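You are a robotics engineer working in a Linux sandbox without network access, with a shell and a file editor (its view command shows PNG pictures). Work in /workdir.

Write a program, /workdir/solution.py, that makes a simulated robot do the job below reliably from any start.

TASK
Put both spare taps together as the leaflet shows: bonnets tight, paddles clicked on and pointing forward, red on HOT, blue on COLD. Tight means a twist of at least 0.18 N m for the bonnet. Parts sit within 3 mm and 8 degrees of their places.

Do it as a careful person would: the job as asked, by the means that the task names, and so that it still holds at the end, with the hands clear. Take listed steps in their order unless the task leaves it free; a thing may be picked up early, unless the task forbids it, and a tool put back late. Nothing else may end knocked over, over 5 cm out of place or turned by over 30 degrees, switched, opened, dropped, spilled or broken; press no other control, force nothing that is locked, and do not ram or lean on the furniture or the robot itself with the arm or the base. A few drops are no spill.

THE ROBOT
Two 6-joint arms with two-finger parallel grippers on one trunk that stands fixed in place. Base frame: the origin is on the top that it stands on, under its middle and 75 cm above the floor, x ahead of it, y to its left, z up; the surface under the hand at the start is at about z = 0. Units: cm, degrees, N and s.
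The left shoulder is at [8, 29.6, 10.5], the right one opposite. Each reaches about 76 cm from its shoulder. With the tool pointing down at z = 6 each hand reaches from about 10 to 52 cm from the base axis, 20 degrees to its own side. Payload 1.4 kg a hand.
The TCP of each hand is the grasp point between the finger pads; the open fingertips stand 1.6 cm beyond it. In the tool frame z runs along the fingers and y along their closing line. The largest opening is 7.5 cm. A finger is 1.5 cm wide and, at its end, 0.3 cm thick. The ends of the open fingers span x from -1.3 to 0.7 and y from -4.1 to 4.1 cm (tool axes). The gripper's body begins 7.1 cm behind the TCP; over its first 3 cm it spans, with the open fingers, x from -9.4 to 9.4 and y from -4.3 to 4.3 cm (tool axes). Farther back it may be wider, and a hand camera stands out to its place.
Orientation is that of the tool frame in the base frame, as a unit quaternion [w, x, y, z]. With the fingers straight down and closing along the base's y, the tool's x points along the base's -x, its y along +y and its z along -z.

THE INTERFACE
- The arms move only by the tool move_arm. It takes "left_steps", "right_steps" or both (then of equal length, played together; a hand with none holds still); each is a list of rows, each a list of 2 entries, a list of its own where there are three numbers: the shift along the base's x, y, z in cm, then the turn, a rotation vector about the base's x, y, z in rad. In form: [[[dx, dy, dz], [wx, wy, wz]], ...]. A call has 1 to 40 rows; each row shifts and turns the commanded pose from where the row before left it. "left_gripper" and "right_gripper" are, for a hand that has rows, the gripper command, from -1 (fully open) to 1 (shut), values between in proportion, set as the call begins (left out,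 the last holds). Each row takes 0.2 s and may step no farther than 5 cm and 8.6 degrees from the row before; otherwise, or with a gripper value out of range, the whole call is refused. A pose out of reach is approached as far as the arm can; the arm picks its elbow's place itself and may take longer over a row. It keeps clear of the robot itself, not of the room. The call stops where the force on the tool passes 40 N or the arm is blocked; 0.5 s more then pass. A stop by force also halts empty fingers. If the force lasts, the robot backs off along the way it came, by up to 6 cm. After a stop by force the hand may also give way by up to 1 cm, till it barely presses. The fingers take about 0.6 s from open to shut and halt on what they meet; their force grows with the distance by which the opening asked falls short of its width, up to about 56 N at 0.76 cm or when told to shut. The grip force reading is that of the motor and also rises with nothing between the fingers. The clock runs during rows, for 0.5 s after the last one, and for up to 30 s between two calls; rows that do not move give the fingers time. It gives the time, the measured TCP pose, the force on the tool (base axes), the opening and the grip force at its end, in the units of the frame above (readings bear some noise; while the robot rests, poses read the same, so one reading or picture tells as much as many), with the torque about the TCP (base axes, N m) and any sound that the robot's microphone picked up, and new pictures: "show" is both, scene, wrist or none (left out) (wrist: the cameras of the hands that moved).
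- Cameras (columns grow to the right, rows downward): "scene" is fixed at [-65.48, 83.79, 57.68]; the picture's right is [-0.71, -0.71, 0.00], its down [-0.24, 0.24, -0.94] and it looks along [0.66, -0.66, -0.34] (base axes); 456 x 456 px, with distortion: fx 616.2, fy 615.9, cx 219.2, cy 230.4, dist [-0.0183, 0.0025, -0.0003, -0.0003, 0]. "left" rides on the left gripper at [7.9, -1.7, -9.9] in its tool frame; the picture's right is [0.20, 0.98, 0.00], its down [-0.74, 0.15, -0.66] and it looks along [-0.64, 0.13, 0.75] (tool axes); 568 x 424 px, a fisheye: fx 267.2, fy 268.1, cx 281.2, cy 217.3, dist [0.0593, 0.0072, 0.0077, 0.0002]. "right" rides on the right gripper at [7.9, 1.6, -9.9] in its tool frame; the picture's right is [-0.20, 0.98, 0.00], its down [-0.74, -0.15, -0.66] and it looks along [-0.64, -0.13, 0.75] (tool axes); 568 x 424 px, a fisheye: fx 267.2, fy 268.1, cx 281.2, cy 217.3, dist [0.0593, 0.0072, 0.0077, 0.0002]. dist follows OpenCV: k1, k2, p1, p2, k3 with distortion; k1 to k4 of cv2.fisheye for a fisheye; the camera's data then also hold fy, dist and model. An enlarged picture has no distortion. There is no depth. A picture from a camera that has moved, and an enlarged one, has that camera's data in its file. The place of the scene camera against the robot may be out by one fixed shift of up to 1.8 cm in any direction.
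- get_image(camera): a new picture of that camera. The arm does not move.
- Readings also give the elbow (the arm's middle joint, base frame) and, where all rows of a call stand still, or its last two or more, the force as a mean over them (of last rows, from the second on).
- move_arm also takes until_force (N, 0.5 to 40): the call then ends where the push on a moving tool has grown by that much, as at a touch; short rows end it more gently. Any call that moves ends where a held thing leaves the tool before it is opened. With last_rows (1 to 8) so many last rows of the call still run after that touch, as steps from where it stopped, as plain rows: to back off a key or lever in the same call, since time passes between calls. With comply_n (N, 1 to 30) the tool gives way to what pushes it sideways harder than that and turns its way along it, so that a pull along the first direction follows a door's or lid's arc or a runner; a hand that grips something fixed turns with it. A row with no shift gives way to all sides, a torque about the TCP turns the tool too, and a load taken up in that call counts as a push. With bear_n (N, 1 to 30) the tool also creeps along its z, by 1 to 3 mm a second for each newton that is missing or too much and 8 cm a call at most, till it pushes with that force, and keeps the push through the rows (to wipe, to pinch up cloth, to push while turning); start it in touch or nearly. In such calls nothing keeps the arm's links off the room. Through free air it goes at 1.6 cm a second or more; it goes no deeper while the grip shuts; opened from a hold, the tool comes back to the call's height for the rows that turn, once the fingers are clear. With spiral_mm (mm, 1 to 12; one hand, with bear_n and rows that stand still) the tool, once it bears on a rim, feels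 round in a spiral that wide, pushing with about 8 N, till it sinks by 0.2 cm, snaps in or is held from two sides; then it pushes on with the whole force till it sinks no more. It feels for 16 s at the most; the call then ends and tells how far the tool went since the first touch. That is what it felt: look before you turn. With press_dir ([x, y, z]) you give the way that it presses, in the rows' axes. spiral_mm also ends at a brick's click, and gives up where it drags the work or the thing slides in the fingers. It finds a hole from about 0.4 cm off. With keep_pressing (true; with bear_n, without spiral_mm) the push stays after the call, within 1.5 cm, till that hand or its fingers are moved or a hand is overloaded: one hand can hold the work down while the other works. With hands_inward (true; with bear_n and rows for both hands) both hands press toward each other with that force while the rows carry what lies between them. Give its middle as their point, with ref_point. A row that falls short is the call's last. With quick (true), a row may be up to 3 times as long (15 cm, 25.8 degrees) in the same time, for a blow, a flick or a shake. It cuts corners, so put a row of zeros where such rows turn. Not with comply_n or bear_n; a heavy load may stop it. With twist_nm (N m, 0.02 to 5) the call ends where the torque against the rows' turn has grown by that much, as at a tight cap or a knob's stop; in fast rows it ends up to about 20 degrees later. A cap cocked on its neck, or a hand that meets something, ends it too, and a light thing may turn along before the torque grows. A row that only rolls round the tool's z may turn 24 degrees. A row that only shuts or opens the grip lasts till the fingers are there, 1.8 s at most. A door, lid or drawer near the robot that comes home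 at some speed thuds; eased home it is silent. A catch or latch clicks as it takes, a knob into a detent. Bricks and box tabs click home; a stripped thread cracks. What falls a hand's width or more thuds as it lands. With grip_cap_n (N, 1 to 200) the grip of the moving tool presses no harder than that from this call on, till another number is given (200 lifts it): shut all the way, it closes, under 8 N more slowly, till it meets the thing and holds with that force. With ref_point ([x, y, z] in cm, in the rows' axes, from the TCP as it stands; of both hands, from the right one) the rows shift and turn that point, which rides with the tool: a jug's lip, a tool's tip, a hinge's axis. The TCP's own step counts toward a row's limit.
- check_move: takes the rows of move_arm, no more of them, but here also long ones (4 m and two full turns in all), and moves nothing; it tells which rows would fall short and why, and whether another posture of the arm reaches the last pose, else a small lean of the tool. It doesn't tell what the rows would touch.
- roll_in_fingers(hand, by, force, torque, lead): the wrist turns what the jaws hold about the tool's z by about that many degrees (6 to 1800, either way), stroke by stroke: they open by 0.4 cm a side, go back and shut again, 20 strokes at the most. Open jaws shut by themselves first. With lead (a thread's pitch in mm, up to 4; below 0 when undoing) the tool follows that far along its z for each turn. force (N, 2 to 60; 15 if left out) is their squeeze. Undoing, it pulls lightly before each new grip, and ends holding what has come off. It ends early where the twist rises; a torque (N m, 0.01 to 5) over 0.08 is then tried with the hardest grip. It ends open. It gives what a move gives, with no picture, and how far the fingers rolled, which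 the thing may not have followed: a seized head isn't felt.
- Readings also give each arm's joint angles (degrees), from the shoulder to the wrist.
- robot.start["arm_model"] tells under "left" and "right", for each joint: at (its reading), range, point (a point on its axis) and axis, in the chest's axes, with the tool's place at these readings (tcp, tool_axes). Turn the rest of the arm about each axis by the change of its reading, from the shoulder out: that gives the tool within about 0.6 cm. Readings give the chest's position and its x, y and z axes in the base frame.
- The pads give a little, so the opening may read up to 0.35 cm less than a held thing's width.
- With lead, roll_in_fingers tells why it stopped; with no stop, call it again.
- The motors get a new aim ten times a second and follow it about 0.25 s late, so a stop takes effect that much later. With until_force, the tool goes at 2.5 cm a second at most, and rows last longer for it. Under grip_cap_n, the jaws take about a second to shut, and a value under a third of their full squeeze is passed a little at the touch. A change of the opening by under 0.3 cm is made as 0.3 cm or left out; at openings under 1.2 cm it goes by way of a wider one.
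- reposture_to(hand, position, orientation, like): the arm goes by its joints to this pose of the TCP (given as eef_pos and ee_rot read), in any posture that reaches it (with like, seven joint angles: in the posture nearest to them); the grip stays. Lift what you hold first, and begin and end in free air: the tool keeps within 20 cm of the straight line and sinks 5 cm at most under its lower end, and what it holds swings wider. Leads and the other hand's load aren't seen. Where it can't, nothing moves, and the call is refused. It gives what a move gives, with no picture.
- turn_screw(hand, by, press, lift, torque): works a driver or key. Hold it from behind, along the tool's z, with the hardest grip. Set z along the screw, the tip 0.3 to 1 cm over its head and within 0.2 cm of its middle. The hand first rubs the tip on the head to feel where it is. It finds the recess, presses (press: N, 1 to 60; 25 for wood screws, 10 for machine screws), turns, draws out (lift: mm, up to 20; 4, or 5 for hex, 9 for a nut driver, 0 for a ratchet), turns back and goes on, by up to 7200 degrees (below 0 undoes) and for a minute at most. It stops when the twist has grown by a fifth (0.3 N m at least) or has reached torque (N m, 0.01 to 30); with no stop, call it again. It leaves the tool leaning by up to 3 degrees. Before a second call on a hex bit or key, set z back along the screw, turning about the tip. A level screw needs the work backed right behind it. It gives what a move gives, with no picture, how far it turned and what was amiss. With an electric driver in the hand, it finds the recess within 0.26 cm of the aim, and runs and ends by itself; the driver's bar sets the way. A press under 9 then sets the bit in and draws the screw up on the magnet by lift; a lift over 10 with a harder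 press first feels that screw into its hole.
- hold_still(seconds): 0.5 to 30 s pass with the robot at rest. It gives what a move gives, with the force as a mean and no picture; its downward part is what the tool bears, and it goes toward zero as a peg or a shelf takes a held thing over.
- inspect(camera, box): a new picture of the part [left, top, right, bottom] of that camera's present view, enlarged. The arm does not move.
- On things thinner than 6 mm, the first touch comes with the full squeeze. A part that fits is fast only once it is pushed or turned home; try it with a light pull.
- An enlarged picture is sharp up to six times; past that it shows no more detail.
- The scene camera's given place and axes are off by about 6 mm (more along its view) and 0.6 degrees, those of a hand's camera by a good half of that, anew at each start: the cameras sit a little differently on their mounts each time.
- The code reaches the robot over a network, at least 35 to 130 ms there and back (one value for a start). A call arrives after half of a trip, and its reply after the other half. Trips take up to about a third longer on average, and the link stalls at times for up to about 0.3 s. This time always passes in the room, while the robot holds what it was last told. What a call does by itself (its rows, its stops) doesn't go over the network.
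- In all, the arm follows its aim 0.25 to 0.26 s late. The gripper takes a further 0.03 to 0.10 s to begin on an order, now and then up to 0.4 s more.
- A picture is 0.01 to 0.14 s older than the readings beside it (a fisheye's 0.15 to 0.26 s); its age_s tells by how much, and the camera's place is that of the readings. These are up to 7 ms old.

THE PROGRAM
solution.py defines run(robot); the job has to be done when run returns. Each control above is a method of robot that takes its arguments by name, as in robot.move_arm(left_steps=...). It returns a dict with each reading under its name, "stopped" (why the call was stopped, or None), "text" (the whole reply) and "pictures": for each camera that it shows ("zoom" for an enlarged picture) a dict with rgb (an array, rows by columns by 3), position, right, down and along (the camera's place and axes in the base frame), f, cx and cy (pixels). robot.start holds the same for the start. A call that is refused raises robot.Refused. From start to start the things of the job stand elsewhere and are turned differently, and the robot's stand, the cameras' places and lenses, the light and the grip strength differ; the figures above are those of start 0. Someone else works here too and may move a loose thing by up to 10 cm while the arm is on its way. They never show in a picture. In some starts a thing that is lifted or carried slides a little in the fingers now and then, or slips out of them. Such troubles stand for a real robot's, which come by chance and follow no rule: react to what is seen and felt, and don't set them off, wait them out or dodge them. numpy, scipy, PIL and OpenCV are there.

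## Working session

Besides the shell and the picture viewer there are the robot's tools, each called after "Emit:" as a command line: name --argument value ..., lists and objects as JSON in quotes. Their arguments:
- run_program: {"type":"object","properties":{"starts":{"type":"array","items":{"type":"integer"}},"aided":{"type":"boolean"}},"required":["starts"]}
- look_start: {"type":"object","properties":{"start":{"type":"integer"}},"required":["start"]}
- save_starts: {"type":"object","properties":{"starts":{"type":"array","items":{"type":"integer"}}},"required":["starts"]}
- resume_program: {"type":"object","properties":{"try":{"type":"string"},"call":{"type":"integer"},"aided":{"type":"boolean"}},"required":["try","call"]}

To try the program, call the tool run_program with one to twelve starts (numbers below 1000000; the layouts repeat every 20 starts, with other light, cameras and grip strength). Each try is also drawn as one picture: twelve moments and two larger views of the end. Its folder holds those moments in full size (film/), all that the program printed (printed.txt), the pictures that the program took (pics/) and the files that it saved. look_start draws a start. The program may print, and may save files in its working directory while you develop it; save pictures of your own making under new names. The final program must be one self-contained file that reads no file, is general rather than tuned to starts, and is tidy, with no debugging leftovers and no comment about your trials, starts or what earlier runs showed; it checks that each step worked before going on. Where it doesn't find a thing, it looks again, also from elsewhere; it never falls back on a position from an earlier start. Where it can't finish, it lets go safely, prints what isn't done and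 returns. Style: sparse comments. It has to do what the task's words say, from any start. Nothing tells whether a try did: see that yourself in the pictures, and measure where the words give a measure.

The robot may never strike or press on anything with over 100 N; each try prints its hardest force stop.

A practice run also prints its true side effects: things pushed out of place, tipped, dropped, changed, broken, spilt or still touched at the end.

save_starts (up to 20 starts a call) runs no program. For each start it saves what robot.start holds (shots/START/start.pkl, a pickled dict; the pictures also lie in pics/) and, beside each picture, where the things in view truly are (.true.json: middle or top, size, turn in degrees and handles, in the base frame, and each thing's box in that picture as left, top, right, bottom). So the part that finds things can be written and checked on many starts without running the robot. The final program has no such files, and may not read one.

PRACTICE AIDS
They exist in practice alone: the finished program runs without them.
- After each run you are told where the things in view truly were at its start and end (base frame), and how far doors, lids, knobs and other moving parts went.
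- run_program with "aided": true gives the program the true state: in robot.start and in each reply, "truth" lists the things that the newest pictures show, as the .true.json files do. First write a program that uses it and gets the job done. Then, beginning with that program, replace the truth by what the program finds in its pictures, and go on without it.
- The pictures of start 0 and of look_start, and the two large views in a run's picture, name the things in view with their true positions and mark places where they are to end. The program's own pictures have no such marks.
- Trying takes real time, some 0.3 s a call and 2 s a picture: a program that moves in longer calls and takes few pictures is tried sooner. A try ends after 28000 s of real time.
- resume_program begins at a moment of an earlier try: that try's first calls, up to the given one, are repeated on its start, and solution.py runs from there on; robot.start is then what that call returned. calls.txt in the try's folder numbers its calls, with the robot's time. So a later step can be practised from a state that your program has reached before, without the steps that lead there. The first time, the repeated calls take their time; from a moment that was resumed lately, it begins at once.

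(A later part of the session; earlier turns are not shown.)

```bash
cd /workdir && cat src/c_vision.py src/d_arm.py
```

```text
# ---------------------------------------------------------------- vision

def chroma(rgb):
    grey = rgb.mean(-1, keepdims=True)
    return (rgb - grey) / (grey + 15)


class View:
    """A picture, its lens, the camera's pose T, and the solids that block its sight."""

    def __init__(self, picture, T, blocks=()):
        self.rgb = np.ascontiguousarray(picture["rgb"])
        self.size = np.array(self.rgb.shape[1::-1])
        self.f = np.array([picture["f"], picture.get("fy", picture["f"])])
        self.c = np.array([picture["cx"], picture["cy"]])
        self.fisheye = picture.get("model") == "fisheye"
        self.k = np.array(picture.get("dist", np.zeros(4)), float)
        self.T = T
        self.blocks = list(blocks)
        self.known = np.float32(0)  # the grain of edges that are explained already
        self.cache = {}

    @property
    def eye(self):
        return self.T[:3, 3]

    def bend(self, t):
        k, s = self.k, t * t
        if self.fisheye:
            return 1 + s * (k[0] + s * (k[1] + s * (k[2] + s * k[3])))
        return 1 + s * (k[0] + s * k[1])

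    def project(self, P):
        V = (np.asarray(P, float) - self.eye) @ self.T[:3, :3]
        r = np.hypot(V[..., 0], V[..., 1]) + 1e-9
        t = np.arctan2(r, V[..., 2]).clip(0, 1.5)
        if not self.fisheye:
            t = np.tan(t)
        return V[..., :2] * (t * self.bend(t) / r)[..., None] * self.f + self.c

    def ray(self, uv):
        m = (np.asarray(uv, float) - self.c) / self.f
        t = r = norm(m) + 1e-9
        for _ in range(10):
            t = r / self.bend(t)
        if not self.fisheye:
            t = np.arctan(t)
        return np.concatenate([m * (np.sin(t) / r)[..., None], np.cos(t)[..., None]], -1) @ self.T[:3, :3].T

    def on_plane(self, uv, z):
        d = self.ray(uv)
        return self.eye + d * ((z - self.eye[2]) / np.minimum(d[..., 2], -1e-3))[..., None]

    def inside(self, uv, margin=4):
        ok = np.all((uv > margin) & (uv < self.size - 1 - margin), -1)
        return ok & (norm(uv - self.c) < 1.13 * self.f[0] - margin) if self.fisheye else ok

    def scale(self, P):
        """Pixels per cm at a point."""
        side = unit(np.cross(P - self.eye, self.T[:3, 1])) * 0.1
        return 10 * norm(self.project(P + side) - self.project(P))

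    def smooth(self, sigma):
        if sigma not in self.cache:
            self.cache[sigma] = cv2.GaussianBlur(self.rgb.astype(np.float32), (0, 0), sigma)
        return self.cache[sigma]

    def sample(self, uv, sigma, image=None):
        uv = np.asarray(uv, np.float32)
        flat = uv.reshape(-1, uv.shape[-2], 2)
        image = self.smooth(sigma) if image is None else image
        got = cv2.remap(image, flat, None, cv2.INTER_LINEAR, borderMode=cv2.BORDER_REPLICATE)
        return got.reshape(uv.shape[:-1] + (-1,))

    def grain(self, sigma, fine=False):
        """Edge direction as a double angle, of length near 1 on an edge and near 0 elsewhere; or that of fine lines."""
        if (sigma, fine) not in self.cache:
            image = self.smooth(sigma) - self.smooth(2.5 * sigma) if fine else self.smooth(sigma)
            gx, gy = (cv2.Sobel(image, -1, i, 1 - i, scale=0.125) for i in (1, 0))
            xx, yy, xy = (gx * gx).mean(2), (gy * gy).mean(2), (gx * gy).mean(2)
            floor = 6 * np.median(xx + yy) + (0.7 / sigma) ** 2
            if fine:
                xx, yy, xy = (cv2.GaussianBlur(c, (0, 0), 1.5 * sigma) for c in (xx, yy, xy))
            grain = np.dstack([xx - yy, 2 * xy]) / (xx + yy + floor)[..., None]
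            self.cache[sigma, fine] = grain - self.known * (grain * self.known).sum(2, keepdims=True).clip(0)
        return self.cache[sigma, fine]

    def outline(self, shape, T, blocks=()):
        """The edge samples of a shape at pose T that this picture shows, with pixels and normals."""
        edges = shape.edges(apply(inv(T), self.eye))
        world = moved(T, edges)
        uv = self.project(world[:, :3])
        t = unit(self.project(world[:, :3] + 0.01 * world[:, 3:6]) - uv)
        ok = self.inside(uv)
        ok[ok] = ~hidden(world[ok, :3], self.eye, self.blocks + list(blocks), 0.06)
        return edges[ok], uv[ok], np.c_[t[ok, 1], -t[ok, 0]]

    def snap(self, kinds, uv, n, reach):
        """Offsets along the normals to the nearest good edges, and where there is one."""
        s = np.arange(-reach - 1.5, reach + 1.51, 0.5)
        along = uv[:, None] + s[:, None] * n[:, None]
        t = (n[:, ::-1] * [1, -1])[:, None] * (1 if self.fisheye else 2)
        rgb = sum(self.sample(along + k * t, 0.7 if self.fisheye else 0.9) for k in (-1, 0, 1)) / 3
        d = (rgb[:, 3:] - rgb[:, :-3]) / 1.5
        mixes = np.array([[1 / 3, 1 / 3, 1 / 3], [1, -0.5, -0.5], [-0.5, -0.5, 1], [0, 0, 0], [0, 0, 0]])
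        g = np.where((kinds == ANY)[:, None], norm(d) / 3 ** 0.5, np.einsum("isc,ic->is", d, mixes[kinds.astype(int)]))
        s = s[1:-2] + 0.25
        peak = (g[:, 1:-1] >= g[:, 2:]) & (g[:, 1:-1] > g[:, :-2]) & (g[:, 1:-1] > 1.3)
        merit = peak * np.sqrt(g[:, 1:-1].clip(0)) * np.exp(-0.5 * (s[1:-1] / (0.6 * reach)) ** 2)
        i, rows = merit.argmax(1) + 1, np.arange(len(uv))
        a, b, c = g[rows, i - 1], g[rows, i], g[rows, i + 1]
        return s[i] + 0.25 * (a - c) / np.minimum(a - 2 * b + c, -1e-6), peak.any(1)

    def agreement(self, shape, T, blocks=(), sigma=1.0):
        """For each edge sample of a shape, how well the picture follows it: up to 1."""
        _, uv, n = self.outline(shape, T, blocks)
        if len(uv) < 12:
            return np.zeros(1)
        grain = self.sample(uv, sigma, self.grain(sigma, shape.wiry))
        return grain[:, 0] * (n[:, 0] ** 2 - n[:, 1] ** 2) + grain[:, 1] * 2 * n[:, 0] * n[:, 1]

    def support(self, shape, T, blocks=(), sigma=1.0):
        return float(self.agreement(shape, T, blocks, sigma).mean())

    def tint(self, shape, T, blocks=()):
        """The median colour within a shape's outline, less its brightness."""
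        uv = self.outline(shape, T, blocks)[1]
        pairs = np.random.default_rng(0).integers(len(uv), size=(2, 150))
        return np.median(chroma(self.sample(uv[pairs].mean(0), 1.5)), 0)

    def slide(self, shape, T, reach, blocks=(), sigma=1.5):
        """The best shift in the picture, up to reach pixels, of a shape's outline, and its support."""
        _, uv, n = self.outline(shape, T, blocks)
        if len(uv) < 12:
            return np.zeros(2), 0.0
        reach, step = int(reach), max(1, int(sigma))
        key = (sigma, shape.wiry, reach)
        if key not in self.cache:
            self.cache[key] = [np.pad(c, reach) for c in cv2.split(self.grain(sigma, shape.wiry))]
        cos, sin = self.cache[key]
        skip = len(uv) // 160 + 1
        total = 0
        for (u, v), (a, b) in zip(np.round(uv[::skip]).astype(int), n[::skip].astype(np.float32)):
            cut = np.s_[v:v + 2 * reach + 1:step, u:u + 2 * reach + 1:step]
            total = total + cos[cut] * (a * a - b * b) + sin[cut] * (2 * a * b)
        v, u = np.unravel_index(total.argmax(), total.shape)
        return np.array([u, v]) * step - reach, float(total.max() / len(uv[::skip]))


def fit(views, shape, T, spread, reaches, blocks=(), prior=None):
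    """Draws a shape onto the edges in the views. spread is the doubt in the prior pose, in the shape's axes.

    Gives the pose and the information matrix of the edges.
    """
    prior = T if prior is None else prior
    weight = np.diag(1 / np.square(spread)) if np.ndim(spread) == 1 else np.linalg.inv(spread)
    info = np.zeros((6, 6))
    for reach in reaches:
        pairs = []
        for view in views:
            edges, uv, n = view.outline(shape, T, blocks)
            if len(uv) > 5:
                d, ok = view.snap(edges[:, 6], uv, n, reach)
                pairs.append((view, edges[ok, :3], (uv + d[:, None] * n)[ok], n[ok]))
        if not pairs:
            break

        def misses(at):
            return np.concatenate([((v.project(apply(at, P)) - uv) * n).sum(1) for v, P, uv, n in pairs])

        base = misses(T)
        J = np.array([misses(nudged(T, d * 1e-4)) - base for d in np.eye(6)]).T / 1e-4
        x, off = np.zeros(6), gap(prior, T)
        noise = 0.8 if views[0].fisheye else 2.0
        for _ in range(6):
            w = 1 / (1 + ((base + J @ x) / max(noise / 2.5, reach / 4)) ** 2) / noise ** 2
            info = J.T @ (w[:, None] * J)
            x = -np.linalg.solve(info + weight, J.T @ (w * base) + weight @ off)
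        T = nudged(T, x)
    return T, info


def swivel(view, shape, T, reach, blocks=()):
    """Turns a shape about the eye, by up to reach pixels, to where it meets the picture's edges best."""
    eye, axis = pose(p=view.eye), view.T[:3, 2]
    tries = [about(eye, a * axis) @ T for a in np.arange(-6, 6.1, 1.5) * DEG]
    (shift, _), T = max(((view.slide(shape, t, reach, blocks, 2.0), t) for t in tries), key=lambda pair: pair[0][1])
    uv = view.outline(shape, T, blocks)[1]
    if len(uv) < 12:
        return T
    R = Rotation.align_vectors(view.ray(uv + shift), view.ray(uv))[0].as_matrix()
    return eye @ pose(R) @ inv(eye) @ T


def find_labels(view, centre, span):
    """Looks for the HOT and COLD labels round a place. Gives their match (up to 1) and the holder's pose."""
    step = 0.25
    xs, ys = (np.arange(c - s, c + s, step) for c, s in zip(centre, np.add(span, 11)))
    points = np.dstack([*np.meshgrid(xs, ys, indexing="ij"), np.full((len(xs), len(ys)), PLATE_TOP)])
    uv = view.project(points)
    rgb = view.sample(uv, 0.7) * view.inside(uv)[..., None]
    tint = chroma(rgb)
    red, blue = (np.clip((c - 0.05) / 0.25, 0, 1).astype(np.float32) for c in (tint[..., 0], tint[..., 2] - 0.12))
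    a, b = np.meshgrid(*[np.arange(-11, 11, step)] * 2, indexing="ij")
    best = (0.0, None)
    for yaw in np.arange(-30, 31, 3) * DEG:
        x, y = np.cos(yaw) * a + np.sin(yaw) * b, np.cos(yaw) * b - np.sin(yaw) * a
        matches = []
        for image, s in ((red, 1), (blue, -1)):
            out = np.maximum(np.abs(x + 3.67) - 0.92, np.abs(y - 5 * s) - 2.8)
            core, rim = out < 0, (out > 0.3) & (out < 1.2)
            matches.append(cv2.matchTemplate(image, (core / core.sum() - rim / rim.sum()).astype(np.float32), cv2.TM_CCORR))
        match = np.sqrt(matches[0].clip(0) * matches[1].clip(0))
        if match.max() > best[0]:
            i, j = np.unravel_index(match.argmax(), match.shape)
            best = (float(match.max()), pose(turn(yaw * UP), (xs[i] + 11, ys[j] + 11, 0)))
    return best


# ---------------------------------------------------------------- arms

JOINTS = [0, 1, 3, 4, 5, 6]
UPPER, FORE, WRIST = 26.41, 25.22, (-4.4, 0, -16.63)
# An arm's unknowns: joint offsets, their slopes, sag at shoulder and elbow, the camera's mount,
# a shift in the base's axes, one in the tool's, and a nudge of the tool that holds only near one posture.
ARM_DOUBT = np.r_[np.full(6, 2.0 * DEG), np.full(6, 0.007), 0.1 * DEG, 0.3 * DEG,
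                  0.4, 0.4, 0.6, np.full(3, 0.4 * DEG), np.full(3, 3.0), 0.2, 0.05, 0.05,
                  np.full(3, 0.1), np.full(3, 0.3 * DEG)]
MOUNT, LOCAL = np.s_[14:20], np.s_[26:32]


def tool_turn(yaw, pitch=0.0):
    """Fingers down, their backs toward yaw; a positive pitch lowers the camera's side."""
    return turn(yaw * UP) @ turn([0, -pitch, 0]) @ DOWN


def yaw_of(T):
    return wrap(heading(T[:3, 1]) - np.pi / 2)


def pitch_of(T):
    fingers = T[:3, 2] @ tool_turn(yaw_of(T))
    return np.arctan2(-fingers[0], fingers[2])


class Arm:
    """One arm: its joint model, corrected by the unknowns x, and its moves in true coordinates."""

    def __init__(self, link, name):
        self.link, self.name, self.side = link, name, SIDE[name]
        model, chest = link.last["arm_model"][name], np.array(link.last["chest position"])
        self.at = np.array(model["at"])[JOINTS] * DEG
        self.range = np.array(model["range"])[JOINTS] * DEG
        self.points = np.array(model["point"])[JOINTS] + chest
        self.axes = unit(np.array(model["axis"])[JOINTS])
        self.tool = pose(turn(rotvec(np.array(model["tool_axes"]).T)), model["tcp"] + chest)
        self.base = self.points[0] * [1, 1, 0]
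        along = unit([-0.6435, 0.1315 * self.side, 0.754])
        down = unit(np.cross(along, [0.2003 * self.side, 0.9797, 0]))
        self.drawn_mount = pose(np.array([np.cross(down, along), down, along]).T, (7.9, -1.645 * self.side, -9.95))
        self.lens = link.last["pictures"][name]
        self.x = np.zeros(len(ARM_DOUBT))
        self.x[13] = 0.3 * DEG
        self.held = None  # a Thing, in the tool's axes
        self.shut = False

    def chain(self, q):
        T, axes, points = np.eye(4), [], []
        for a, p, d in zip(self.axes, self.points, q - self.at):
            axes.append(T[:3, :3] @ a)
            points.append(T[:3, :3] @ p + T[:3, 3])
            R = turn(a * d)
            T = T @ pose(R, p - R @ p)
        return T @ self.tool, np.array(axes), np.array(points)

    def true_joints(self, q, x):
        T, axes, points = self.chain(q)
        masses = np.array([1.2, 1.0, 0.5, 0.8])
        middles = np.array([points[1:3].mean(0), points[2:4].mean(0), points[4], apply(T, (0, 0, -10))])
        load = [masses[j - 1:] @ np.cross(middles[j - 1:] - points[j], -0.0981 * UP) @ axes[j] for j in (1, 2)]
        sag = np.r_[0, x[12] * (load[0] - 5), x[13] * (load[1] - 4.5), 0, 0, 0]
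        return q + x[:6] + x[6:12] * (q - [0.5, 0.2, 1.6, 1.2, 1.57, 0.3]) + sag

    def true_pose(self, q, read, x=None):
        x = self.x if x is None else x
        T = self.chain(self.true_joints(q, x))[0] @ inv(self.chain(q)[0]) @ read
        return nudged(shifted(T, x[20:23] + T[:3, :3] @ x[23:26]), x[LOCAL])

    def mount(self, x=None):
        return nudged(self.drawn_mount, (self.x if x is None else x)[MOUNT])

    def angles(self, T):
        """The joint angles of the drawn arm for a pose; beyond its reach, the elbow's is out of range."""
        wrist = apply(T, WRIST) - self.base
        swing = heading(wrist)
        R = turn(-swing * UP) @ T[:3, :3]
        pitch, aside = np.arctan2(-R[0, 2], -R[2, 2]), np.arcsin(np.clip(R[1, 2], -1, 1))
        roll = heading((turn([0, pitch, 0]) @ turn([aside, 0, 0])).T @ -R[:, 0])
        r = np.hypot(*wrist[:2]) + 7.4 * np.sin(pitch) - 2.0
        z = wrist[2] + 7.4 * np.cos(pitch) - self.points[1, 2]
        bend = (r * r + z * z - UPPER ** 2 - FORE ** 2) / (2 * UPPER * FORE)
        elbow = np.arccos(max(bend, -1)) if bend < 0.97 else -1.0
        shoulder = np.arctan2(r, z) - np.arctan2(FORE * np.sin(elbow), UPPER + FORE * np.cos(elbow))
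        elbow += 13.74 * DEG
        return np.array([-self.side * swing, shoulder, elbow, pitch - shoulder - elbow + np.pi,
                         np.pi / 2 + self.side * aside, self.side * roll])

    def within(self, q, margin):
        return bool(np.all((q > self.range[:, 0] + margin) & (q < self.range[:, 1] - margin)))

    def reaches(self, T, margin=2.5 * DEG):
        return self.within(self.angles(shifted(T, -self.x[20:23])) - self.x[:6], margin)

    def solve(self, T):
        """The joint readings at which the tool truly stands at T."""
        T = nudged(T, -self.x[LOCAL])
        wanted = self.angles(shifted(T, -self.x[20:23] - T[:3, :3] @ self.x[23:26]))
        q = wanted - self.x[:6]
        for _ in range(3):
            q = q + wanted - self.angles(self.chain(self.true_joints(q, self.x))[0])
        if not self.within(q, -DEG):
            raise Trouble(f"the {self.name} arm cannot reach {np.round(T[:3, 3], 1)}")
        return q

    def reading(self, key):
        return self.link.last[f"{self.name}_{key}"]

    @property
    def joints(self):
        return np.array(self.reading("joint angles"))[JOINTS] * DEG

    @property
    def read_pose(self):
        return pose(Rotation.from_quat(np.roll(self.reading("ee_rot"), -1)).as_matrix(), self.reading("eef_pos"))

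    @property
    def pose(self):
        return self.true_pose(self.joints, self.read_pose)

    @property
    def opening(self):
        return self.reading("opening")

    def command(self, T):
        """The pose to ask for so that the tool truly stands at T."""
        return self.chain(self.solve(T))[0]

    def steps(self, commands):
        pairs = zip([self.read_pose] + commands, commands)
        return [(b[:3, 3] - a[:3, 3], rotvec(b[:3, :3] @ a[:3, :3].T)) for a, b in pairs]

    def rows(self, path):
        rows = []
        for shift, spin in self.steps([self.command(T) for T in path]):
            n = int(max(norm(shift) / 4.5, norm(spin) / (8.3 * DEG))) + 1
            rows += [[(shift / n).tolist(), (spin / n).tolist()]] * n
        return rows

    def spares_itself(self, path):
        """Asks the robot whether a path, and the room round its end, is clear of its own body."""
        if min(self.polar(T)[1] for T in path) > 20:
            return True
        end = shifted(path[-1], -self.x[20:23])
        inward = unit((self.base - end[:3, 3]) * [1, 1, 0])
        around = [shifted(end, 0.7 * (inward + s * np.cross(UP, inward))) for s in (1, -1)]
        commands = [self.command(T) for T in path[::-1][::len(path) // 30 + 1][::-1]] + around
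        rows = [[shift.tolist(), spin.tolist()] for shift, spin in self.steps(commands)]
        return "body" not in self.link.call("check_move", **{f"{self.name}_steps": rows})["text"]

    def play(self, rows, opening=None, rest=0, **options):
        rows = rows + [[[0, 0, 0], [0, 0, 0]]] * rest
        if opening is not None:
            self.shut = opening == 0
            options[f"{self.name}_gripper"] = float(np.clip(1 - opening / 3.75, -1, 1))
        for i in range(0, len(rows), 40):
            reply = self.link.call("move_arm", **{f"{self.name}_steps": rows[i:i + 40]}, **options)
            if reply["stopped"]:
                break
        return reply

    def line(self, goal):
        return between(self.pose, goal)

    def polar(self, T):
        """A pose as swing, radius and height about the arm's base, yaw against the swing, and lean."""
        p = T[:3, 3] - self.base
        lean = rotvec(T[:3, :3] @ tool_turn(yaw_of(T)).T) @ turn(yaw_of(T) * UP)
        return np.r_[heading(p), np.hypot(*p[:2]), p[2], wrap(yaw_of(T) - heading(p)), lean]

    def unpolar(self, c):
        R = turn((c[0] + c[3]) * UP) @ turn(c[4:]) @ DOWN
        return pose(R, self.base + [c[1] * np.cos(c[0]), c[1] * np.sin(c[0]), c[2]])

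    def arc(self, start, goal):
        a, b = self.polar(start), self.polar(goal)
        d = b - a
        span = np.hypot(norm(d[1:3]), d[0] * max(a[1], b[1]))
        n = int(max(span / 2.2, (abs(d[0] + d[3]) + norm(d[4:])) / (5.2 * DEG))) + 1
        return [self.unpolar(a + d * t * t * (3 - 2 * t)) for t in np.arange(1, n + 1) / n]

    def move(self, path, rest=1, **options):
        reply = self.play(self.rows(path), rest=rest, **options)
        if reply["stopped"]:
            if "asked" not in reply["stopped"]:
                raise Trouble(reply["stopped"].split(";")[0])
        elif "bear_n" not in options and norm(self.pose[:3, 3] - path[-1][:3, 3]) > 2.0:
            raise Trouble(f"the {self.name} arm fell short")
        return reply

    def settle(self, goal, within=0.07):
        """Steps toward a pose till the fingertips rest there."""
        for _ in range(2):
            miss = gap(goal, self.pose)
            if norm(miss[:2]) < within and abs(miss[2]) < 2 * within and norm(miss[3:]) < 0.8 * DEG:
                break
            self.move(self.line(goal))

    def headroom(self, T, rise):
        """A pose raised by rise, or as far as the arm reaches."""
        return next((U for U in (shifted(T, d * UP) for d in np.arange(rise, 0, -0.3)) if self.reaches(U, DEG)), T)

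    def rise(self, by):
        self.move(self.line(self.headroom(self.pose, by)))

    def lower(self, path, force=4):
        """Follows a path downward till something lastingly resists. Gives the height left to go."""
        for attempt in range(3):
            z = self.pose[2, 3]
            reply = self.move([T for T in path[:-1] if T[2, 3] < z] + path[-1:], rest=0, until_force=force)
            left = self.pose[2, 3] - path[-1][2, 3]
            if not reply["stopped"] or left < 0.45 or (attempt and z - self.pose[2, 3] < 0.15):
                break
        return left

    def close(self, force):
        self.play([], opening=0, rest=8, grip_cap_n=force)

    def open(self, opening):
        self.play([], opening=opening, rest=4)
        self.held = None

    def grips(self, kind):
        return 0.62 * kind.width - 0.1 < self.opening < kind.width + 0.3

    def view(self, picture, T=None):
        T = self.pose if T is None else T
        return View(picture, T @ self.mount(), placed(T, hand_solids(self.opening)))

    @property
    def load(self):
        return placed(self.pose, self.held.solids) if self.held else []

    def look(self):
        return self.view(self.link.call("get_image", camera=self.name)["pictures"][self.name])

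    def enlarge(self, frame):
        return self.view(self.link.call("inspect", camera=self.name, box=frame)["pictures"]["zoom"])

    def zoom(self, point, radius):
        """An enlarged view of what lies within a radius of a point."""
        wide = self.view(self.lens)
        half = min(max(44.0, radius * wide.scale(point)), 110.0)
        u, v = np.clip(wide.project(point), half, wide.size - half)
        return self.enlarge([int(u - half), int(v - half), int(u + half), int(v + half)])

    def eye_load(self):
        return self.zoom(apply(self.pose, self.held.middle), self.held.kind.radius + 0.9)


class Link:
    """The robot with its latest readings."""

    def __init__(self, robot):
        self.robot, self.last = robot, dict(robot.start)

    def call(self, name, **arguments):
        try:
            reply = getattr(self.robot, name)(**arguments)
        except self.robot.Refused as refusal:
            raise Trouble(f"{name} was refused: {refusal}") from None
        if name != "check_move":
            self.last.update(reply)
        return reply


class Calibration:
    """A Kalman filter over both arms' unknowns and the board's place (x, y, yaw)."""

    def __init__(self, arms):
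        self.arms = arms
        self.place = np.zeros(3)
        self.P = np.diag(np.r_[ARM_DOUBT, ARM_DOUBT, 3.0, 3.0, 0.2] ** 2)
        for arm in arms:
            self.trust_fingertips(arm)

    @property
    def board(self):
        return pose(turn(self.place[2] * UP), (*self.place[:2], 0))

    def fix_board(self):
        """From now on the board stays where it is reckoned to be, and the arms' unknowns take up the rest."""
        self.P = self.P - self.P[:, -3:] @ np.linalg.solve(self.P[-3:, -3:], self.P[-3:])

    def forget_nudge(self, arm):
        local = self.span(arm)[LOCAL]
        arm.x[LOCAL] = self.P[local] = self.P[:, local] = 0
        self.P[local, local] = ARM_DOUBT[LOCAL] ** 2

    def span(self, arm):
        n = len(ARM_DOUBT)
        return np.r_[np.arange(n) + n * self.arms.index(arm), np.arange(3) + 2 * n]

    def linearize(self, arm, model):
        x = np.r_[arm.x, self.place]
        T = model(x)
        H = np.zeros((6, len(self.P)))
        H[:, self.span(arm)] = np.array([gap(T, model(x + d * 1e-5)) for d in np.eye(len(x))]).T / 1e-5
        return T, H

    def update(self, H, miss, info, slack=(0,) * 6):
        info = np.linalg.solve(np.eye(6) + info * np.square(slack), info)
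        gain = self.P @ H.T @ np.linalg.solve(np.eye(6) + info @ H @ self.P @ H.T, info)
        step = gain @ miss
        self.P = self.P - gain @ H @ self.P
        self.P = (self.P + self.P.T) / 2
        for arm in self.arms:
            arm.x = arm.x + step[self.span(arm)[:-3]]
        self.place = self.place + step[-3:]

    def trust_fingertips(self, arm):
        """In the middle of an arm's reach its fingertips lie near where they are read."""
        q = arm.solve(arm.unpolar(np.r_[-arm.side * 15 * DEG, 25, 5, 0, 0, 0, 0]))
        read = arm.chain(q)[0]
        T, H = self.linearize(arm, lambda x: arm.true_pose(q, read, x[:-3]))
        self.update(H, gap(T, read), np.diag([8.0, 8.0, 8.0, 0, 0, 0]))

    def see_fingers(self, arm, views):
        """Finds the camera's mount from the outline of the open fingers."""
        _, H = self.linearize(arm, lambda x: inv(arm.mount(x[:-3])))
        shape, T = finger_outline(arm.opening), np.eye(4)
        for view in views:
            view.T, view.blocks = arm.mount(), []
        wide, *close = views
        tries = [shifted(T, d * unit(-wide.eye)) for d in (-0.8, -0.4, 0, 0.4, 0.8)]
        (shift, _), T = max(((wide.slide(shape, t, 24), t) for t in tries), key=lambda pair: pair[0][1])
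        aim = wide.ray(wide.project(T[:3, 3]) + shift)
        T = pose(p=wide.eye + aim * norm(T[:3, 3] - wide.eye))
        spread = ARM_DOUBT[MOUNT] * [2, 2, 2, 1, 1, 1]
        T, info = fit([wide], shape, T, spread, (8, 5, 3, 2), prior=np.eye(4))
        if close:
            T, info = fit(close, shape, T, spread, (12, 8, 5, 4), prior=np.eye(4))
        support = min(view.support(shape, T, sigma=1.5) for view in close or [wide])
        if support > 0.4:
            self.update(H, gap(np.eye(4), T), info, np.r_[np.full(3, 0.01), np.full(3, 0.3 * DEG)])
        return support

    def see_board(self, arm, view, shape, blocks=(), guess=None):
        """Fits the board's landmarks in a wide view and learns from them. Tells whether they fitted."""
        q, read = arm.joints, arm.read_pose

        def model(x):
            board = pose(turn(x[-1] * UP), (x[-3], x[-2], 0))
            return inv(arm.true_pose(q, read, x[:-3]) @ arm.mount(x[:-3])) @ board

        expected, H = self.linearize(arm, model)
        expected = view.T @ expected
        start = expected if guess is None else guess
        T, info = fit([view], shape, start, 4 * H @ self.P @ H.T, (12, 10, 8, 6, 4, 3, 2, 2), blocks, expected)
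        agreement = view.agreement(shape, T, blocks)
        if len(agreement) < 25 or agreement.mean() < 0.55:
            return False
        self.update(H, gap(expected, T), info)
        view.T = arm.pose @ arm.mount()
        return True
```

```bash
cd /workdir && cat src/e_scene.py src/f_find.py
```

```text
# ---------------------------------------------------------------- the scene

def skin(walls):
    """Points all over round walls."""
    return np.vstack([ring(r, z, 0.3)[:, :3] for r, z0, z1 in walls for z in np.linspace(z0, z1, int((z1 - z0) / 0.6) + 2)])


class Kind:
    """A sort of thing. leans are those of its axis in the ways that it can rest; it rights itself from topple.

    The fingers hold it, width apart and with force, at the first of grips when it stands and at the second when it lies.
    Going onto a tap, its foot passes the heights entry, aim (for the last look), release, and seat (where it ends).
    """

    def __init__(self, name, shape, tint, leans=(0,), topple=18, width=0.0, force=0, grips=(0, 0), heights=(0,) * 4):
        self.name, self.shape, self.tint = name, shape, tint
        self.leans, self.topple = np.array(leans) * DEG, topple * DEG
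        self.width, self.force, self.grips = width, force, grips
        self.entry, self.aim, self.release, self.seat = heights
        self.round, self.firm = shape is not PADDLE, shape not in (CUP, SPRING)
        edges = shape.fixed[:, :3]
        self.height = edges[:, 2].max()
        self.middle = (edges.min(0) + edges.max(0)) / 2
        self.radius = norm(edges - self.middle).max()
        self.skin = np.vstack([skin(shape.walls), edges[::3], (0, 0, 0)])
        self.least = 0.26 if shape.wiry else 0.55
        self.gape = max(2.2, width + 1.3)

    def resting(self, R, point):
        """Its pose, turned by R, with its middle over a point and its lowest spot at that point's height."""
        return pose(R, point - np.r_[(R @ self.middle)[:2], (self.skin @ R[2]).min()])

    def postures(self, leans, step=15 * DEG):
        for lean in leans:
            standing = self.round and abs(np.sin(lean)) < 0.1
            span = np.pi if self.name == "spring" else 2 * np.pi
            for yaw in [0.0] if standing else np.arange(0, span - 0.01, step):
                yield turn(yaw * UP) @ turn([0, lean, 0])


KINDS = {kind.name: kind for kind in (
    Kind("seal cup", CUP, "orange", (0, 90, 180), 18, 1.9, 4, (1.6, 1.15), (RIM, 7.5, 6.3, 4.7)),
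    Kind("valve stem", STEM, "plain", (0, 100.6), 6, 0.6, 15, (3.15, 3.0), (RIM, 7.4, 5.55, 5.55)),
    Kind("spring", SPRING, "plain", (0, 90), 18, 1.2, 8, (1.0, 1.0), (9.95, 10.3, 7.15, 6.87)),
    Kind("bonnet", BONNET, "plain", (0, 90, 180), 18, 3.35, 25, (1.35, 1.4), (9.95, 8.4, 6.8, 6.02)),
    Kind("red paddle", PADDLE, "red", (0, 164.4), 18, 1.8, 50, (0.72, 0.8), (9.95, 10.3, 8.8, 8.7)),
    Kind("blue paddle", PADDLE, "blue", (0, 164.4), 18, 1.8, 50, (0.72, 0.8), (9.95, 10.3, 8.8, 8.7)))}
STUDS = [(kind, pose(p=(-7.47, s * y, BOARD_TOP))) for s in (1, -1)
         for kind, y in ((Kind("socket", SOCKET, "green"), 19.45), (Kind("peg", PEG, "green"), 24.95))]


class Thing:
    """score is how well its edges met a picture's on average; evidence also counts how many did, trust all sightings."""

    def __init__(self, kind, T, score=1.0, evidence=0.0):
        self.kind, self.T, self.score, self.evidence = kind, T, score, evidence
        self.trust, self.misses = evidence, 0

    @property
    def middle(self):
        return apply(self.T, self.kind.middle)

    @property
    def solids(self):
        return placed(self.T, self.kind.shape.solids)


def strongest(things):
    return max(filter(None, things), key=lambda thing: thing.evidence, default=None)


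HOLDER_SKIN = np.vstack(
    [rectangle(-5, 5, -10, 10, z, 0.5, ANY)[:, :3] for z in (1.0, PLATE_TOP)]
    + [rectangle(2.9, 3.8, -8.5, 8.5, z, 0.5, ANY)[:, :3] for z in np.linspace(2.5, 5.85, 5)]
    + [at + np.vstack([skin([(1.35, 4.2, RIM), (1.65, 5.75, 6.05), (0.55, 2.6, 4.2)]),
                       rectangle(1.3, 3, -0.7, 0.7, 5.6, 0.4, ANY)[:, :3]]) for at in TAPS.values()])
BOARD_SKIN = rectangle(-12.5, 12.5, -28.95, 28.95, BOARD_TOP, 0.35, ANY)[:, :3]
CAMERA = np.array([(7.9 - 0.65 * a + 0.76 * b, y, -9.95 + 0.76 * a + 0.65 * b)
                   for a in (1.0, -2.6) for b in (1.4, -1.4) for y in (3.3, -3.3)])
STALK = np.array(list(itertools.product((-7.5, 0), (-2.9, 2.9), (-10, -15))))
PALM_CORNERS = np.array(list(itertools.product((-9.4, 1.1), (-4.5, 4.5), (-10, -4.85))))
BODY = [PALM, hull(CAMERA), hull(np.vstack([STALK, CAMERA[4:]]))]
# Behind the board and beside it stand things that the arms must keep off (board's axes).
FAR_LIMIT, SIDE_LIMIT = 14.7, -62.0


@functools.cache
def finger_sweep(narrow, wide):
    return [hull(np.vstack([(np.array(p) + [0, o / 2, 0]) * [1, s, 1] for o in (narrow, wide)]))
            for p in FINGER_PARTS for s in (1, -1)]


class Scene:
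    """What is known to stand on the table."""

    def __init__(self, calibration):
        self.calibration = calibration
        self.holder_on_board = np.eye(4)
        self.things = []
        self.fitted = {name: [] for name in TAPS}

    @property
    def board(self):
        return self.calibration.board

    @property
    def holder(self):
        return self.board @ self.holder_on_board

    def tap(self, name):
        return self.holder @ pose(p=TAPS[name])

    def on_robot(self, points):
        """Which points of the table lie under the trunk or the arms' feet."""
        x, y = points[..., 0], np.abs(points[..., 1])
        return (x < 6.5) | ((x < 10.8) & (np.abs(y - 30) < 11))

    def seat(self, kind, name, height=None):
        return self.tap(name) @ pose(turn(np.pi * UP), (0, 0, kind.seat if height is None else height))

    def built(self):
        return [Thing(kind, self.seat(kind, name)) for name in TAPS for kind in self.fitted[name]]

    def enter(self, thing, close):
        """Adds a sighting. It replaces what was thought to be there if it is from close by or clearer."""
        twins = [t for t in self.things if norm(t.middle - thing.middle) < (0.8 + t.kind.radius / 2 if t.kind is thing.kind else 1.0)]
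        best = thing if close else strongest([thing, *twins])
        same = [t for t in (thing, *twins) if t.kind is best.kind]
        best.trust, best.misses = sum(t.trust for t in same), max(t.misses for t in same)
        self.things = [t for t in self.things if t not in twins] + [best]

    def likeliest(self, kind, count):
        things = [t for t in self.things if t.kind is kind and t.misses < 3]
        return sorted(things, key=lambda t: -t.trust / (1 + t.misses))[:count]

    def studs(self):
        return [Thing(kind, self.board @ T) for kind, T in STUDS]

    def landmarks(self):
        return Landmarks([TAG, moved(self.holder_on_board, LABELS)], solids=placed(self.holder_on_board, HOLDER_SOLIDS[1:]))

    def blocks(self):
        """The holder and what is fitted to it, as solids."""
        return placed(self.holder, HOLDER_SOLIDS) + [s for thing in self.built() for s in thing.solids]

    def mouth(self, name, tap):
        """A tap's open body and what is fitted to it, as solids."""
        parts = [placed(shifted(tap, kind.seat * UP), kind.shape.solids) for kind in self.fitted[name]]
        return sum(parts, placed(tap, TAP_WALL))

    def obstacles(self, skip=None):
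        things = [t for t in self.things + self.built() + self.studs() if t is not skip]
        fixed = [apply(self.holder, HOLDER_SKIN), apply(self.board, BOARD_SKIN)]
        return np.vstack(fixed + [apply(t.T, t.kind.skin) for t in things])

    def floor(self, points, grow=0.0):
        on_board = np.all(np.abs(apply(inv(self.board), points)[..., :2]) < np.add((12.5, 28.95), grow), -1)
        on_holder = np.all(np.abs(apply(inv(self.holder), points)[..., :2]) < np.add((5, 10), grow), -1)
        return np.where(on_holder, PLATE_TOP, BOARD_TOP * on_board)

    def grounded(self, point):
        return np.r_[point[:2], self.floor(point)]

    def room(self, arm, T, points, fingers, load=()):
        """The least clearance of a hand at T, and of its load, from the points, the floor and the limits."""
        wrist = apply(T, WRIST)
        across = unit(np.cross(UP, wrist - arm.base))
        motor = wrist + 9.3 * unit(np.cross(T[:3, 2], across))
        corners = np.vstack([apply(T, np.vstack([PALM_CORNERS, CAMERA])),
                             [motor + 3 * d for d in (across, -across, T[:3, 2], -T[:3, 2])]])
        local = apply(inv(self.board), corners)
        bounds = min(FAR_LIMIT - local[:, 0].max(), local[:, 1].min() - SIDE_LIMIT,
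                     (corners[:, 2] - self.floor(corners, 0.5)).min() - 0.3)
        near = apply(inv(T), points)
        near = near[(np.abs(near[:, 1]) < 7) & (np.abs(near[:, 0]) < 13) & (near[:, 2] < 8)]
        if not len(near):
            return min(bounds, 2.0)
        return min(bounds, 2.0, clearance(near, [*fingers, *load]), clearance(near, BODY) - 0.4)

# ---------------------------------------------------------------- finding things

TINTS = {"orange": (0.48, -0.03), "red": (0.66, -0.36), "blue": (-0.42, -0.12), "plain": (-0.04, 0.0), "green": (-0.1, 0.13)}


def tint_names(colours):
    return np.array(list(TINTS))[norm(colours[..., None, :2] - np.array(list(TINTS.values()))).argmin(-1)]


def erase_board(view, scene):
    """Mutes the edges of the board and its label, and wipes off the lettering, which looks much like a spring."""
    view.known, view.cache = np.zeros((*view.rgb.shape[:2], 2), np.float32), {}
    for edge in moved(scene.board, np.vstack([TAG, BOARD, BOARD - [0, 0, 0.35, 0, 0, 0, 0]])[::4]):
        ends = view.project(edge[:3] + np.outer((-0.45, 0.45), edge[3:6]))
        if view.inside(ends, -20).all():
            a = 2 * heading(ends[1] - ends[0])
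            cv2.line(view.known, *ends.round().astype(int).tolist(), (-np.cos(a), -np.sin(a)), int(0.2 * view.scale(edge[:3])) + 9)
    corners = apply(scene.board, [(-12.15, -2.9, 0.5), (-10.75, -2.9, 0.5), (-10.75, 2.9, 0.5), (-12.15, 2.9, 0.5)])
    label = cv2.fillPoly(np.zeros(view.rgb.shape[:2], np.uint8), [view.project(corners).clip(-2000, 2000).astype(np.int32)], 1) > 0
    if label.sum() > 200:
        size = 2 * int(0.3 * view.scale(corners.mean(0))) + 3
        paper = label & (cv2.medianBlur(view.rgb, size).mean(2) > 0.65 * np.percentile(view.rgb[label].mean(1), 80))
        wiped = cv2.morphologyEx(view.rgb, cv2.MORPH_CLOSE, np.ones((size // 2, size // 2)))
        view.rgb = np.where(paper[..., None], wiped, view.rgb)


def seeds(view, scene, blocks):
    """Pixels round which sharp edges run all ways that the board does not explain, or colour shows."""
    step = 0.16
    frame = np.array([(0, 0), (1, 0), (0, 1), (1, 1)]) * view.size
    corners = apply(inv(scene.board), view.on_plane(frame, BOARD_TOP))[:, :2].clip((-24, -50), (14.5, 50))
    x, y = np.meshgrid(*(np.arange(a, b + step, step) for a, b in zip(corners.min(0), corners.max(0))))
    points = apply(scene.board, np.dstack([x, y, np.full(x.shape, BOARD_TOP)]))
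    uv = view.project(points)
    free = view.inside(uv) & ~scene.on_robot(points)
    studs = [s for thing in scene.studs() for s in thing.solids]
    free[free] = ~hidden(points[free], view.eye, view.blocks + blocks + studs, 0.3)
    busy = 0.15 * cv2.GaussianBlur(1.0 * free * (norm(chroma(view.sample(uv, 1.5))) > 0.35), (0, 0), 0.8 / step)
    for sigma in (1.0, 1.5):
        grain = view.grain(sigma, fine=True)
        edges = view.sample(uv, 0, np.dstack([grain, norm(grain)]) * (norm(grain) ** 2)[..., None])
        edges = cv2.GaussianBlur(edges * free[..., None], (0, 0), 0.55 / step)
        busy += (edges[..., 2] - 0.75 * norm(edges[..., :2])) / 2
    peaks = (busy >= cv2.dilate(busy, np.ones((11, 11)))) & (busy > 0.05)
    return uv[peaks][np.argsort(-busy[peaks])[:24]]


def refine(view, kind, T, doubt, blocks=(), reaches=(8, 6, 4, 3, 3)):
    """Fits a resting thing. doubt is in its place (level, in height), its yaw and its tilt."""
    level, height, yaw, tilt = doubt
    if kind.round and abs(T[2, 2]) > 0.9:
        yaw = 1e-3
    spread = carried(inv(T) @ pose(p=apply(T, kind.middle)), [level, level, height, tilt, tilt, yaw])
    return fit([view], kind.shape, T, spread, reaches, blocks)[0]


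def slid(view, shape, T, middle, reach, blocks=()):
    """A pose shifted on the level by up to about reach, to where the shape meets the picture's edges best."""
    centre = apply(T, middle)
    scale = view.scale(centre)
    sigma = (1.0 if shape.wiry else 2.0) + 0.5 * (scale > 35)
    shift, support = view.slide(shape, T, 8 * np.ceil(reach * scale / 8), blocks, sigma)
    return shifted(T, view.on_plane(view.project(centre) + shift, centre[2]) - centre), support


def judged(view, kind, T, blocks):
    agreement = view.agreement(kind.shape, T, blocks, kind.shape.blur)
    uv = view.outline(kind.shape, T, blocks)[1]
    spots = len(np.unique(np.round(uv / (0.14 * view.scale(T[:3, 3]))), axis=0))
    return Thing(kind, T, agreement.mean(), (agreement.mean() - kind.least + 0.15) * spots * (0.5 if kind.shape.wiry else 1))


def match(view, scene, kind, pixel, leans, reach, blocks):
    """The resting Thing of a kind that best explains the edges near a pixel, or None."""
    point = scene.grounded(view.on_plane(pixel, scene.floor(view.on_plane(pixel, 1.0)) + min(kind.height / 2, 1.3)))
    tries = [slid(view, kind.shape, kind.resting(R, point), kind.middle, reach, blocks) for R in kind.postures(leans)]
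    found = []
    for T, support in sorted(tries, key=lambda pair: -pair[1])[:3]:
        if support > 0.6 * kind.least:
            centre = apply(T, kind.middle)
            lift = scene.floor(apply(T, kind.grips[1] * UP)) - point[2]
            T = shifted(T, view.on_plane(view.project(centre), centre[2] + lift) - centre)
            T = refine(view, kind, T, (0.5, 0.12, 0.15, 0.002 if kind.round else 0.05), blocks, (12, 9, 6, 4, 3)[2 * kind.round:])
            thing = judged(view, kind, T, blocks)
            if thing.score > kind.least and covers(view, thing, pixel, 0.4):
                tint = tint_names(view.tint(kind.shape, T, blocks))
                if tint == kind.tint or (tint, kind.shape) in (("green", STEM), ("green", SPRING)):
                    found.append(thing)
    return strongest(found)


def covers(view, thing, pixel, margin):
    return hidden(view.on_plane(pixel, -1.0)[None], view.eye, thing.solids, margin)[0]


def shown(view, thing, blocks):
    """The share of a thing that a view would show."""
    points = apply(thing.T, thing.kind.skin)
    return np.mean(view.inside(view.project(points)) & ~hidden(points, view.eye, view.blocks + blocks, 0.0))


def sight(view, scene, wanted=None):
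    """All the parts that an enlarged view shows. A wanted kind is looked for on the holder's plate as well."""
    erase_board(view, scene)
    found, blocks = [], scene.blocks()
    for pixel in seeds(view, scene, blocks[1:] if wanted else blocks):
        if any(covers(view, thing, pixel, 0.25) for thing in found):
            continue
        patch = pixel + 0.6 * view.scale(view.on_plane(pixel, 1.0)) * np.mgrid[-1:1:7j, -1:1:7j].reshape(2, -1).T
        names = tint_names(chroma(view.sample(patch, 1.5)))
        tints = [t for t in ("orange", "red", "blue") if np.mean(names == t) > 0.15] or ["plain"]
        kinds = [kind for kind in KINDS.values() if kind.tint in tints]
        if wanted and scene.floor(view.on_plane(pixel, PLATE_TOP), 0.5) == PLATE_TOP:
            kinds = [wanted]
        hiding = blocks + [s for thing in found for s in thing.solids]
        best = strongest(match(view, scene, kind, pixel, kind.leans[:1], kind.radius + 0.2, hiding) for kind in kinds)
        if best is None or best.score < best.kind.least + 0.15:
            best = strongest([best] + [match(view, scene, kind, pixel, kind.leans[1:], kind.radius + 0.2, hiding) for kind in kinds])
        if best and scene.floor(best.middle) == PLATE_TOP and best.score < best.kind.least + 0.17:
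            continue
        if best and not any(norm(best.middle - other.middle) < 1.0 for other in found + scene.studs()):
            found.append(best)
    return [thing for thing in found if shown(view, thing, blocks) > 0.6 and not scene.on_robot(thing.middle)]


def relocate(view, scene, thing, reach):
    """A resting thing as a close view shows it near where it was, or None."""
    kind, T = thing.kind, thing.T
    erase_board(view, scene)
    blocks = scene.blocks() + [s for other in scene.things if other is not thing and other.score > 0.6 for s in other.solids]
    T = slid(view, kind.shape, T, kind.middle, reach, blocks)[0]
    T = refine(view, kind, T, (0.5, 0.05 if kind.shape.wiry else 0.2, 0.15, 0.002 if kind.round else 0.06), blocks)
    seen = judged(view, kind, T, blocks)
    return seen if seen.score > 0.75 * kind.least else None


def find_held(view, arm, lifted, blocks=()):
    """Measures how the part sits in the fingers. Tells whether it was seen.

    Closing on it may have moved it on the level; once lifted, it may have slid down or swung.
    Its size in the picture tells its distance, except for the spring's.
    """
    tool, kind = arm.pose, arm.held.kind
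    shape = Squeezed(CUP, (arm.opening + 0.04) / kind.width) if kind.shape is CUP else kind.shape
    pivot, before = pose(tool_turn(yaw_of(tool)), apply(tool, (0, 0, 1.15))), tool @ arm.held.T
    doubt = [0.15, 0.02, 0.15] if not shape.wiry else [0.015, 0.02, 0.1] if lifted else [0.15, 0.02, 0.015]
    tilt = np.array([0.5, 0.3 if shape.wiry else 2 if lifted else 0.7, 1 if kind.round else 5]) * DEG

    def score(T, blur=shape.blur):
        return view.support(shape, T, blocks, blur)

    def fitted(T, reaches):
        return fit([view], shape, T, carried(inv(T) @ pivot, [*doubt, *tilt]), reaches, blocks)[0]

    found = [before if lifted and shape.wiry else fitted(before, (7, 5, 4, 3))]
    if shape.wiry or not lifted or score(found[0]) < arm.held.score - 0.06:
        shifts = np.outer(np.arange(-1.2, 1.21, 0.075), UP) if lifted else np.outer(np.arange(-0.45, 0.46, 0.075), pivot[:3, 0])
        swings = np.array([0, 4, -4, 9, -9, 15, -15, 22, -22, 30, -30, 39, -39] if lifted else [0]) * DEG
        ways = [(shifted(about(pivot, [0, swing, 0]) @ before, shift), 0.08 * norm(shift) + 0.3 * abs(swing))
                for shift in shifts for swing in swings]
        ways.sort(key=lambda way: way[1] - score(way[0], shape.blur if shape.wiry else 3.0))
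        found += [fitted(T, (7, 5, 4, 3)) for T, _ in ways[:1]] if shape.wiry else [
            fitted(fitted(T, (14, 10, 7)), (5, 4, 3)) for T, _ in ways[:3]]
    T = max(found, key=lambda T: score(T) + 0.04 * (lifted and T is found[0]))
    if score(T) < 0.8 * kind.least:
        return False
    arm.held.T, arm.held.score = inv(tool) @ T, score(T)
    return True


def find_tap(view, scene, name, tap, blocks):
    """The pose of a tap's foot, from a close view of its body or, once that is on, of its bonnet; or None."""
    fitted = scene.fitted[name]
    shape, height = (BONNET, KINDS["bonnet"].seat) if KINDS["bonnet"] in fitted else (TAP, 0.0)
    blocks = blocks + [s for kind in fitted if kind.shape is not shape for s in placed(shifted(tap, kind.seat * UP), kind.shape.solids)]
    T = slid(view, shape, shifted(tap, height * UP), (0, 0, 6.5 - height), 0.6, blocks)[0]
    T = fit([view], shape, T, [0.5, 0.5, 0.07, 0.003, 0.003, 0.001], (8, 6, 4, 3, 3), blocks)[0]
    if view.support(shape, T, blocks, 1.5) < 0.45:
        return None
    return pose(tap[:3, :3], apply(T, (0, 0, 6.5 - height)) - 6.5 * UP)


def find_bonnet(view, name, tap):
    """The pose of a tap's foot and the height of its bonnet, wherever that is on the thread."""
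    blocks = placed(shifted(tap, KINDS["valve stem"].seat * UP), STEM.solids)
    tries = [slid(view, BONNET, shifted(tap, z * UP), 1.3 * UP, 0.5, blocks) for z in np.arange(6.0, 7.0, 0.15)]
    T = max(tries, key=lambda pair: pair[1])[0]
    T = fit([view], BONNET, T, [0.3, 0.3, 0.3, 0.005, 0.005, 0.001], (8, 6, 4, 3, 3), blocks)[0]
    if view.support(BONNET, T, blocks, 1.5) < 0.45:
        raise Trouble(f"the {name} bonnet is not to be seen")
    return pose(tap[:3, :3], (*apply(T, 1.3 * UP)[:2], 0)), T[2, 3]


def find_on_tap(view, scene, kind, name, tap):
    """A part of a kind that sits on a tap, upright or askew, or None."""
    blocks, wiry = scene.mouth(name, tap), kind.shape.wiry
    askew = [turn(a * UP) @ [t * DEG, 0, 0] for t in (10, 20, 30, 40) for a in np.arange(12) * np.pi / 6]
    found = []
    for tilts, step, least in (([np.zeros(3)], 0.15, kind.least), (askew, 0.4, 0.5)):
        feet = [tap @ pose(turn(np.pi * UP), z * UP) for z in np.arange(kind.seat, kind.entry + 0.1, step)]
        poses = [about(shifted(T, kind.middle[2] * UP), tilt) @ T for T in feet for tilt in tilts]
        tries = [slid(view, kind.shape, T, kind.middle, 0.2 if len(tilts) == 1 else 0.4, blocks) for T in poses]
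        tries = [judged(view, kind, T, blocks) for T, _ in sorted(tries, key=lambda pair: -pair[1])[:12]]
        for thing in sorted(tries, key=lambda thing: -thing.evidence)[:3]:
            doubt = (0.1, 0.1, 0.15, 0.01) if wiry else (0.15, 0.15, 0.15, 0.03 if len(tilts) == 1 else 0.1)
            seen = judged(view, kind, refine(view, kind, thing.T, doubt, blocks, (12, 8, 6, 4, 3)[2 * wiry:]), blocks)
            if seen.score > least and tint_names(view.tint(kind.shape, seen.T, blocks)) == kind.tint:
                found.append(seen)
        if found and (wiry or strongest(found).score > 0.7):
            break
    return strongest(found)
```

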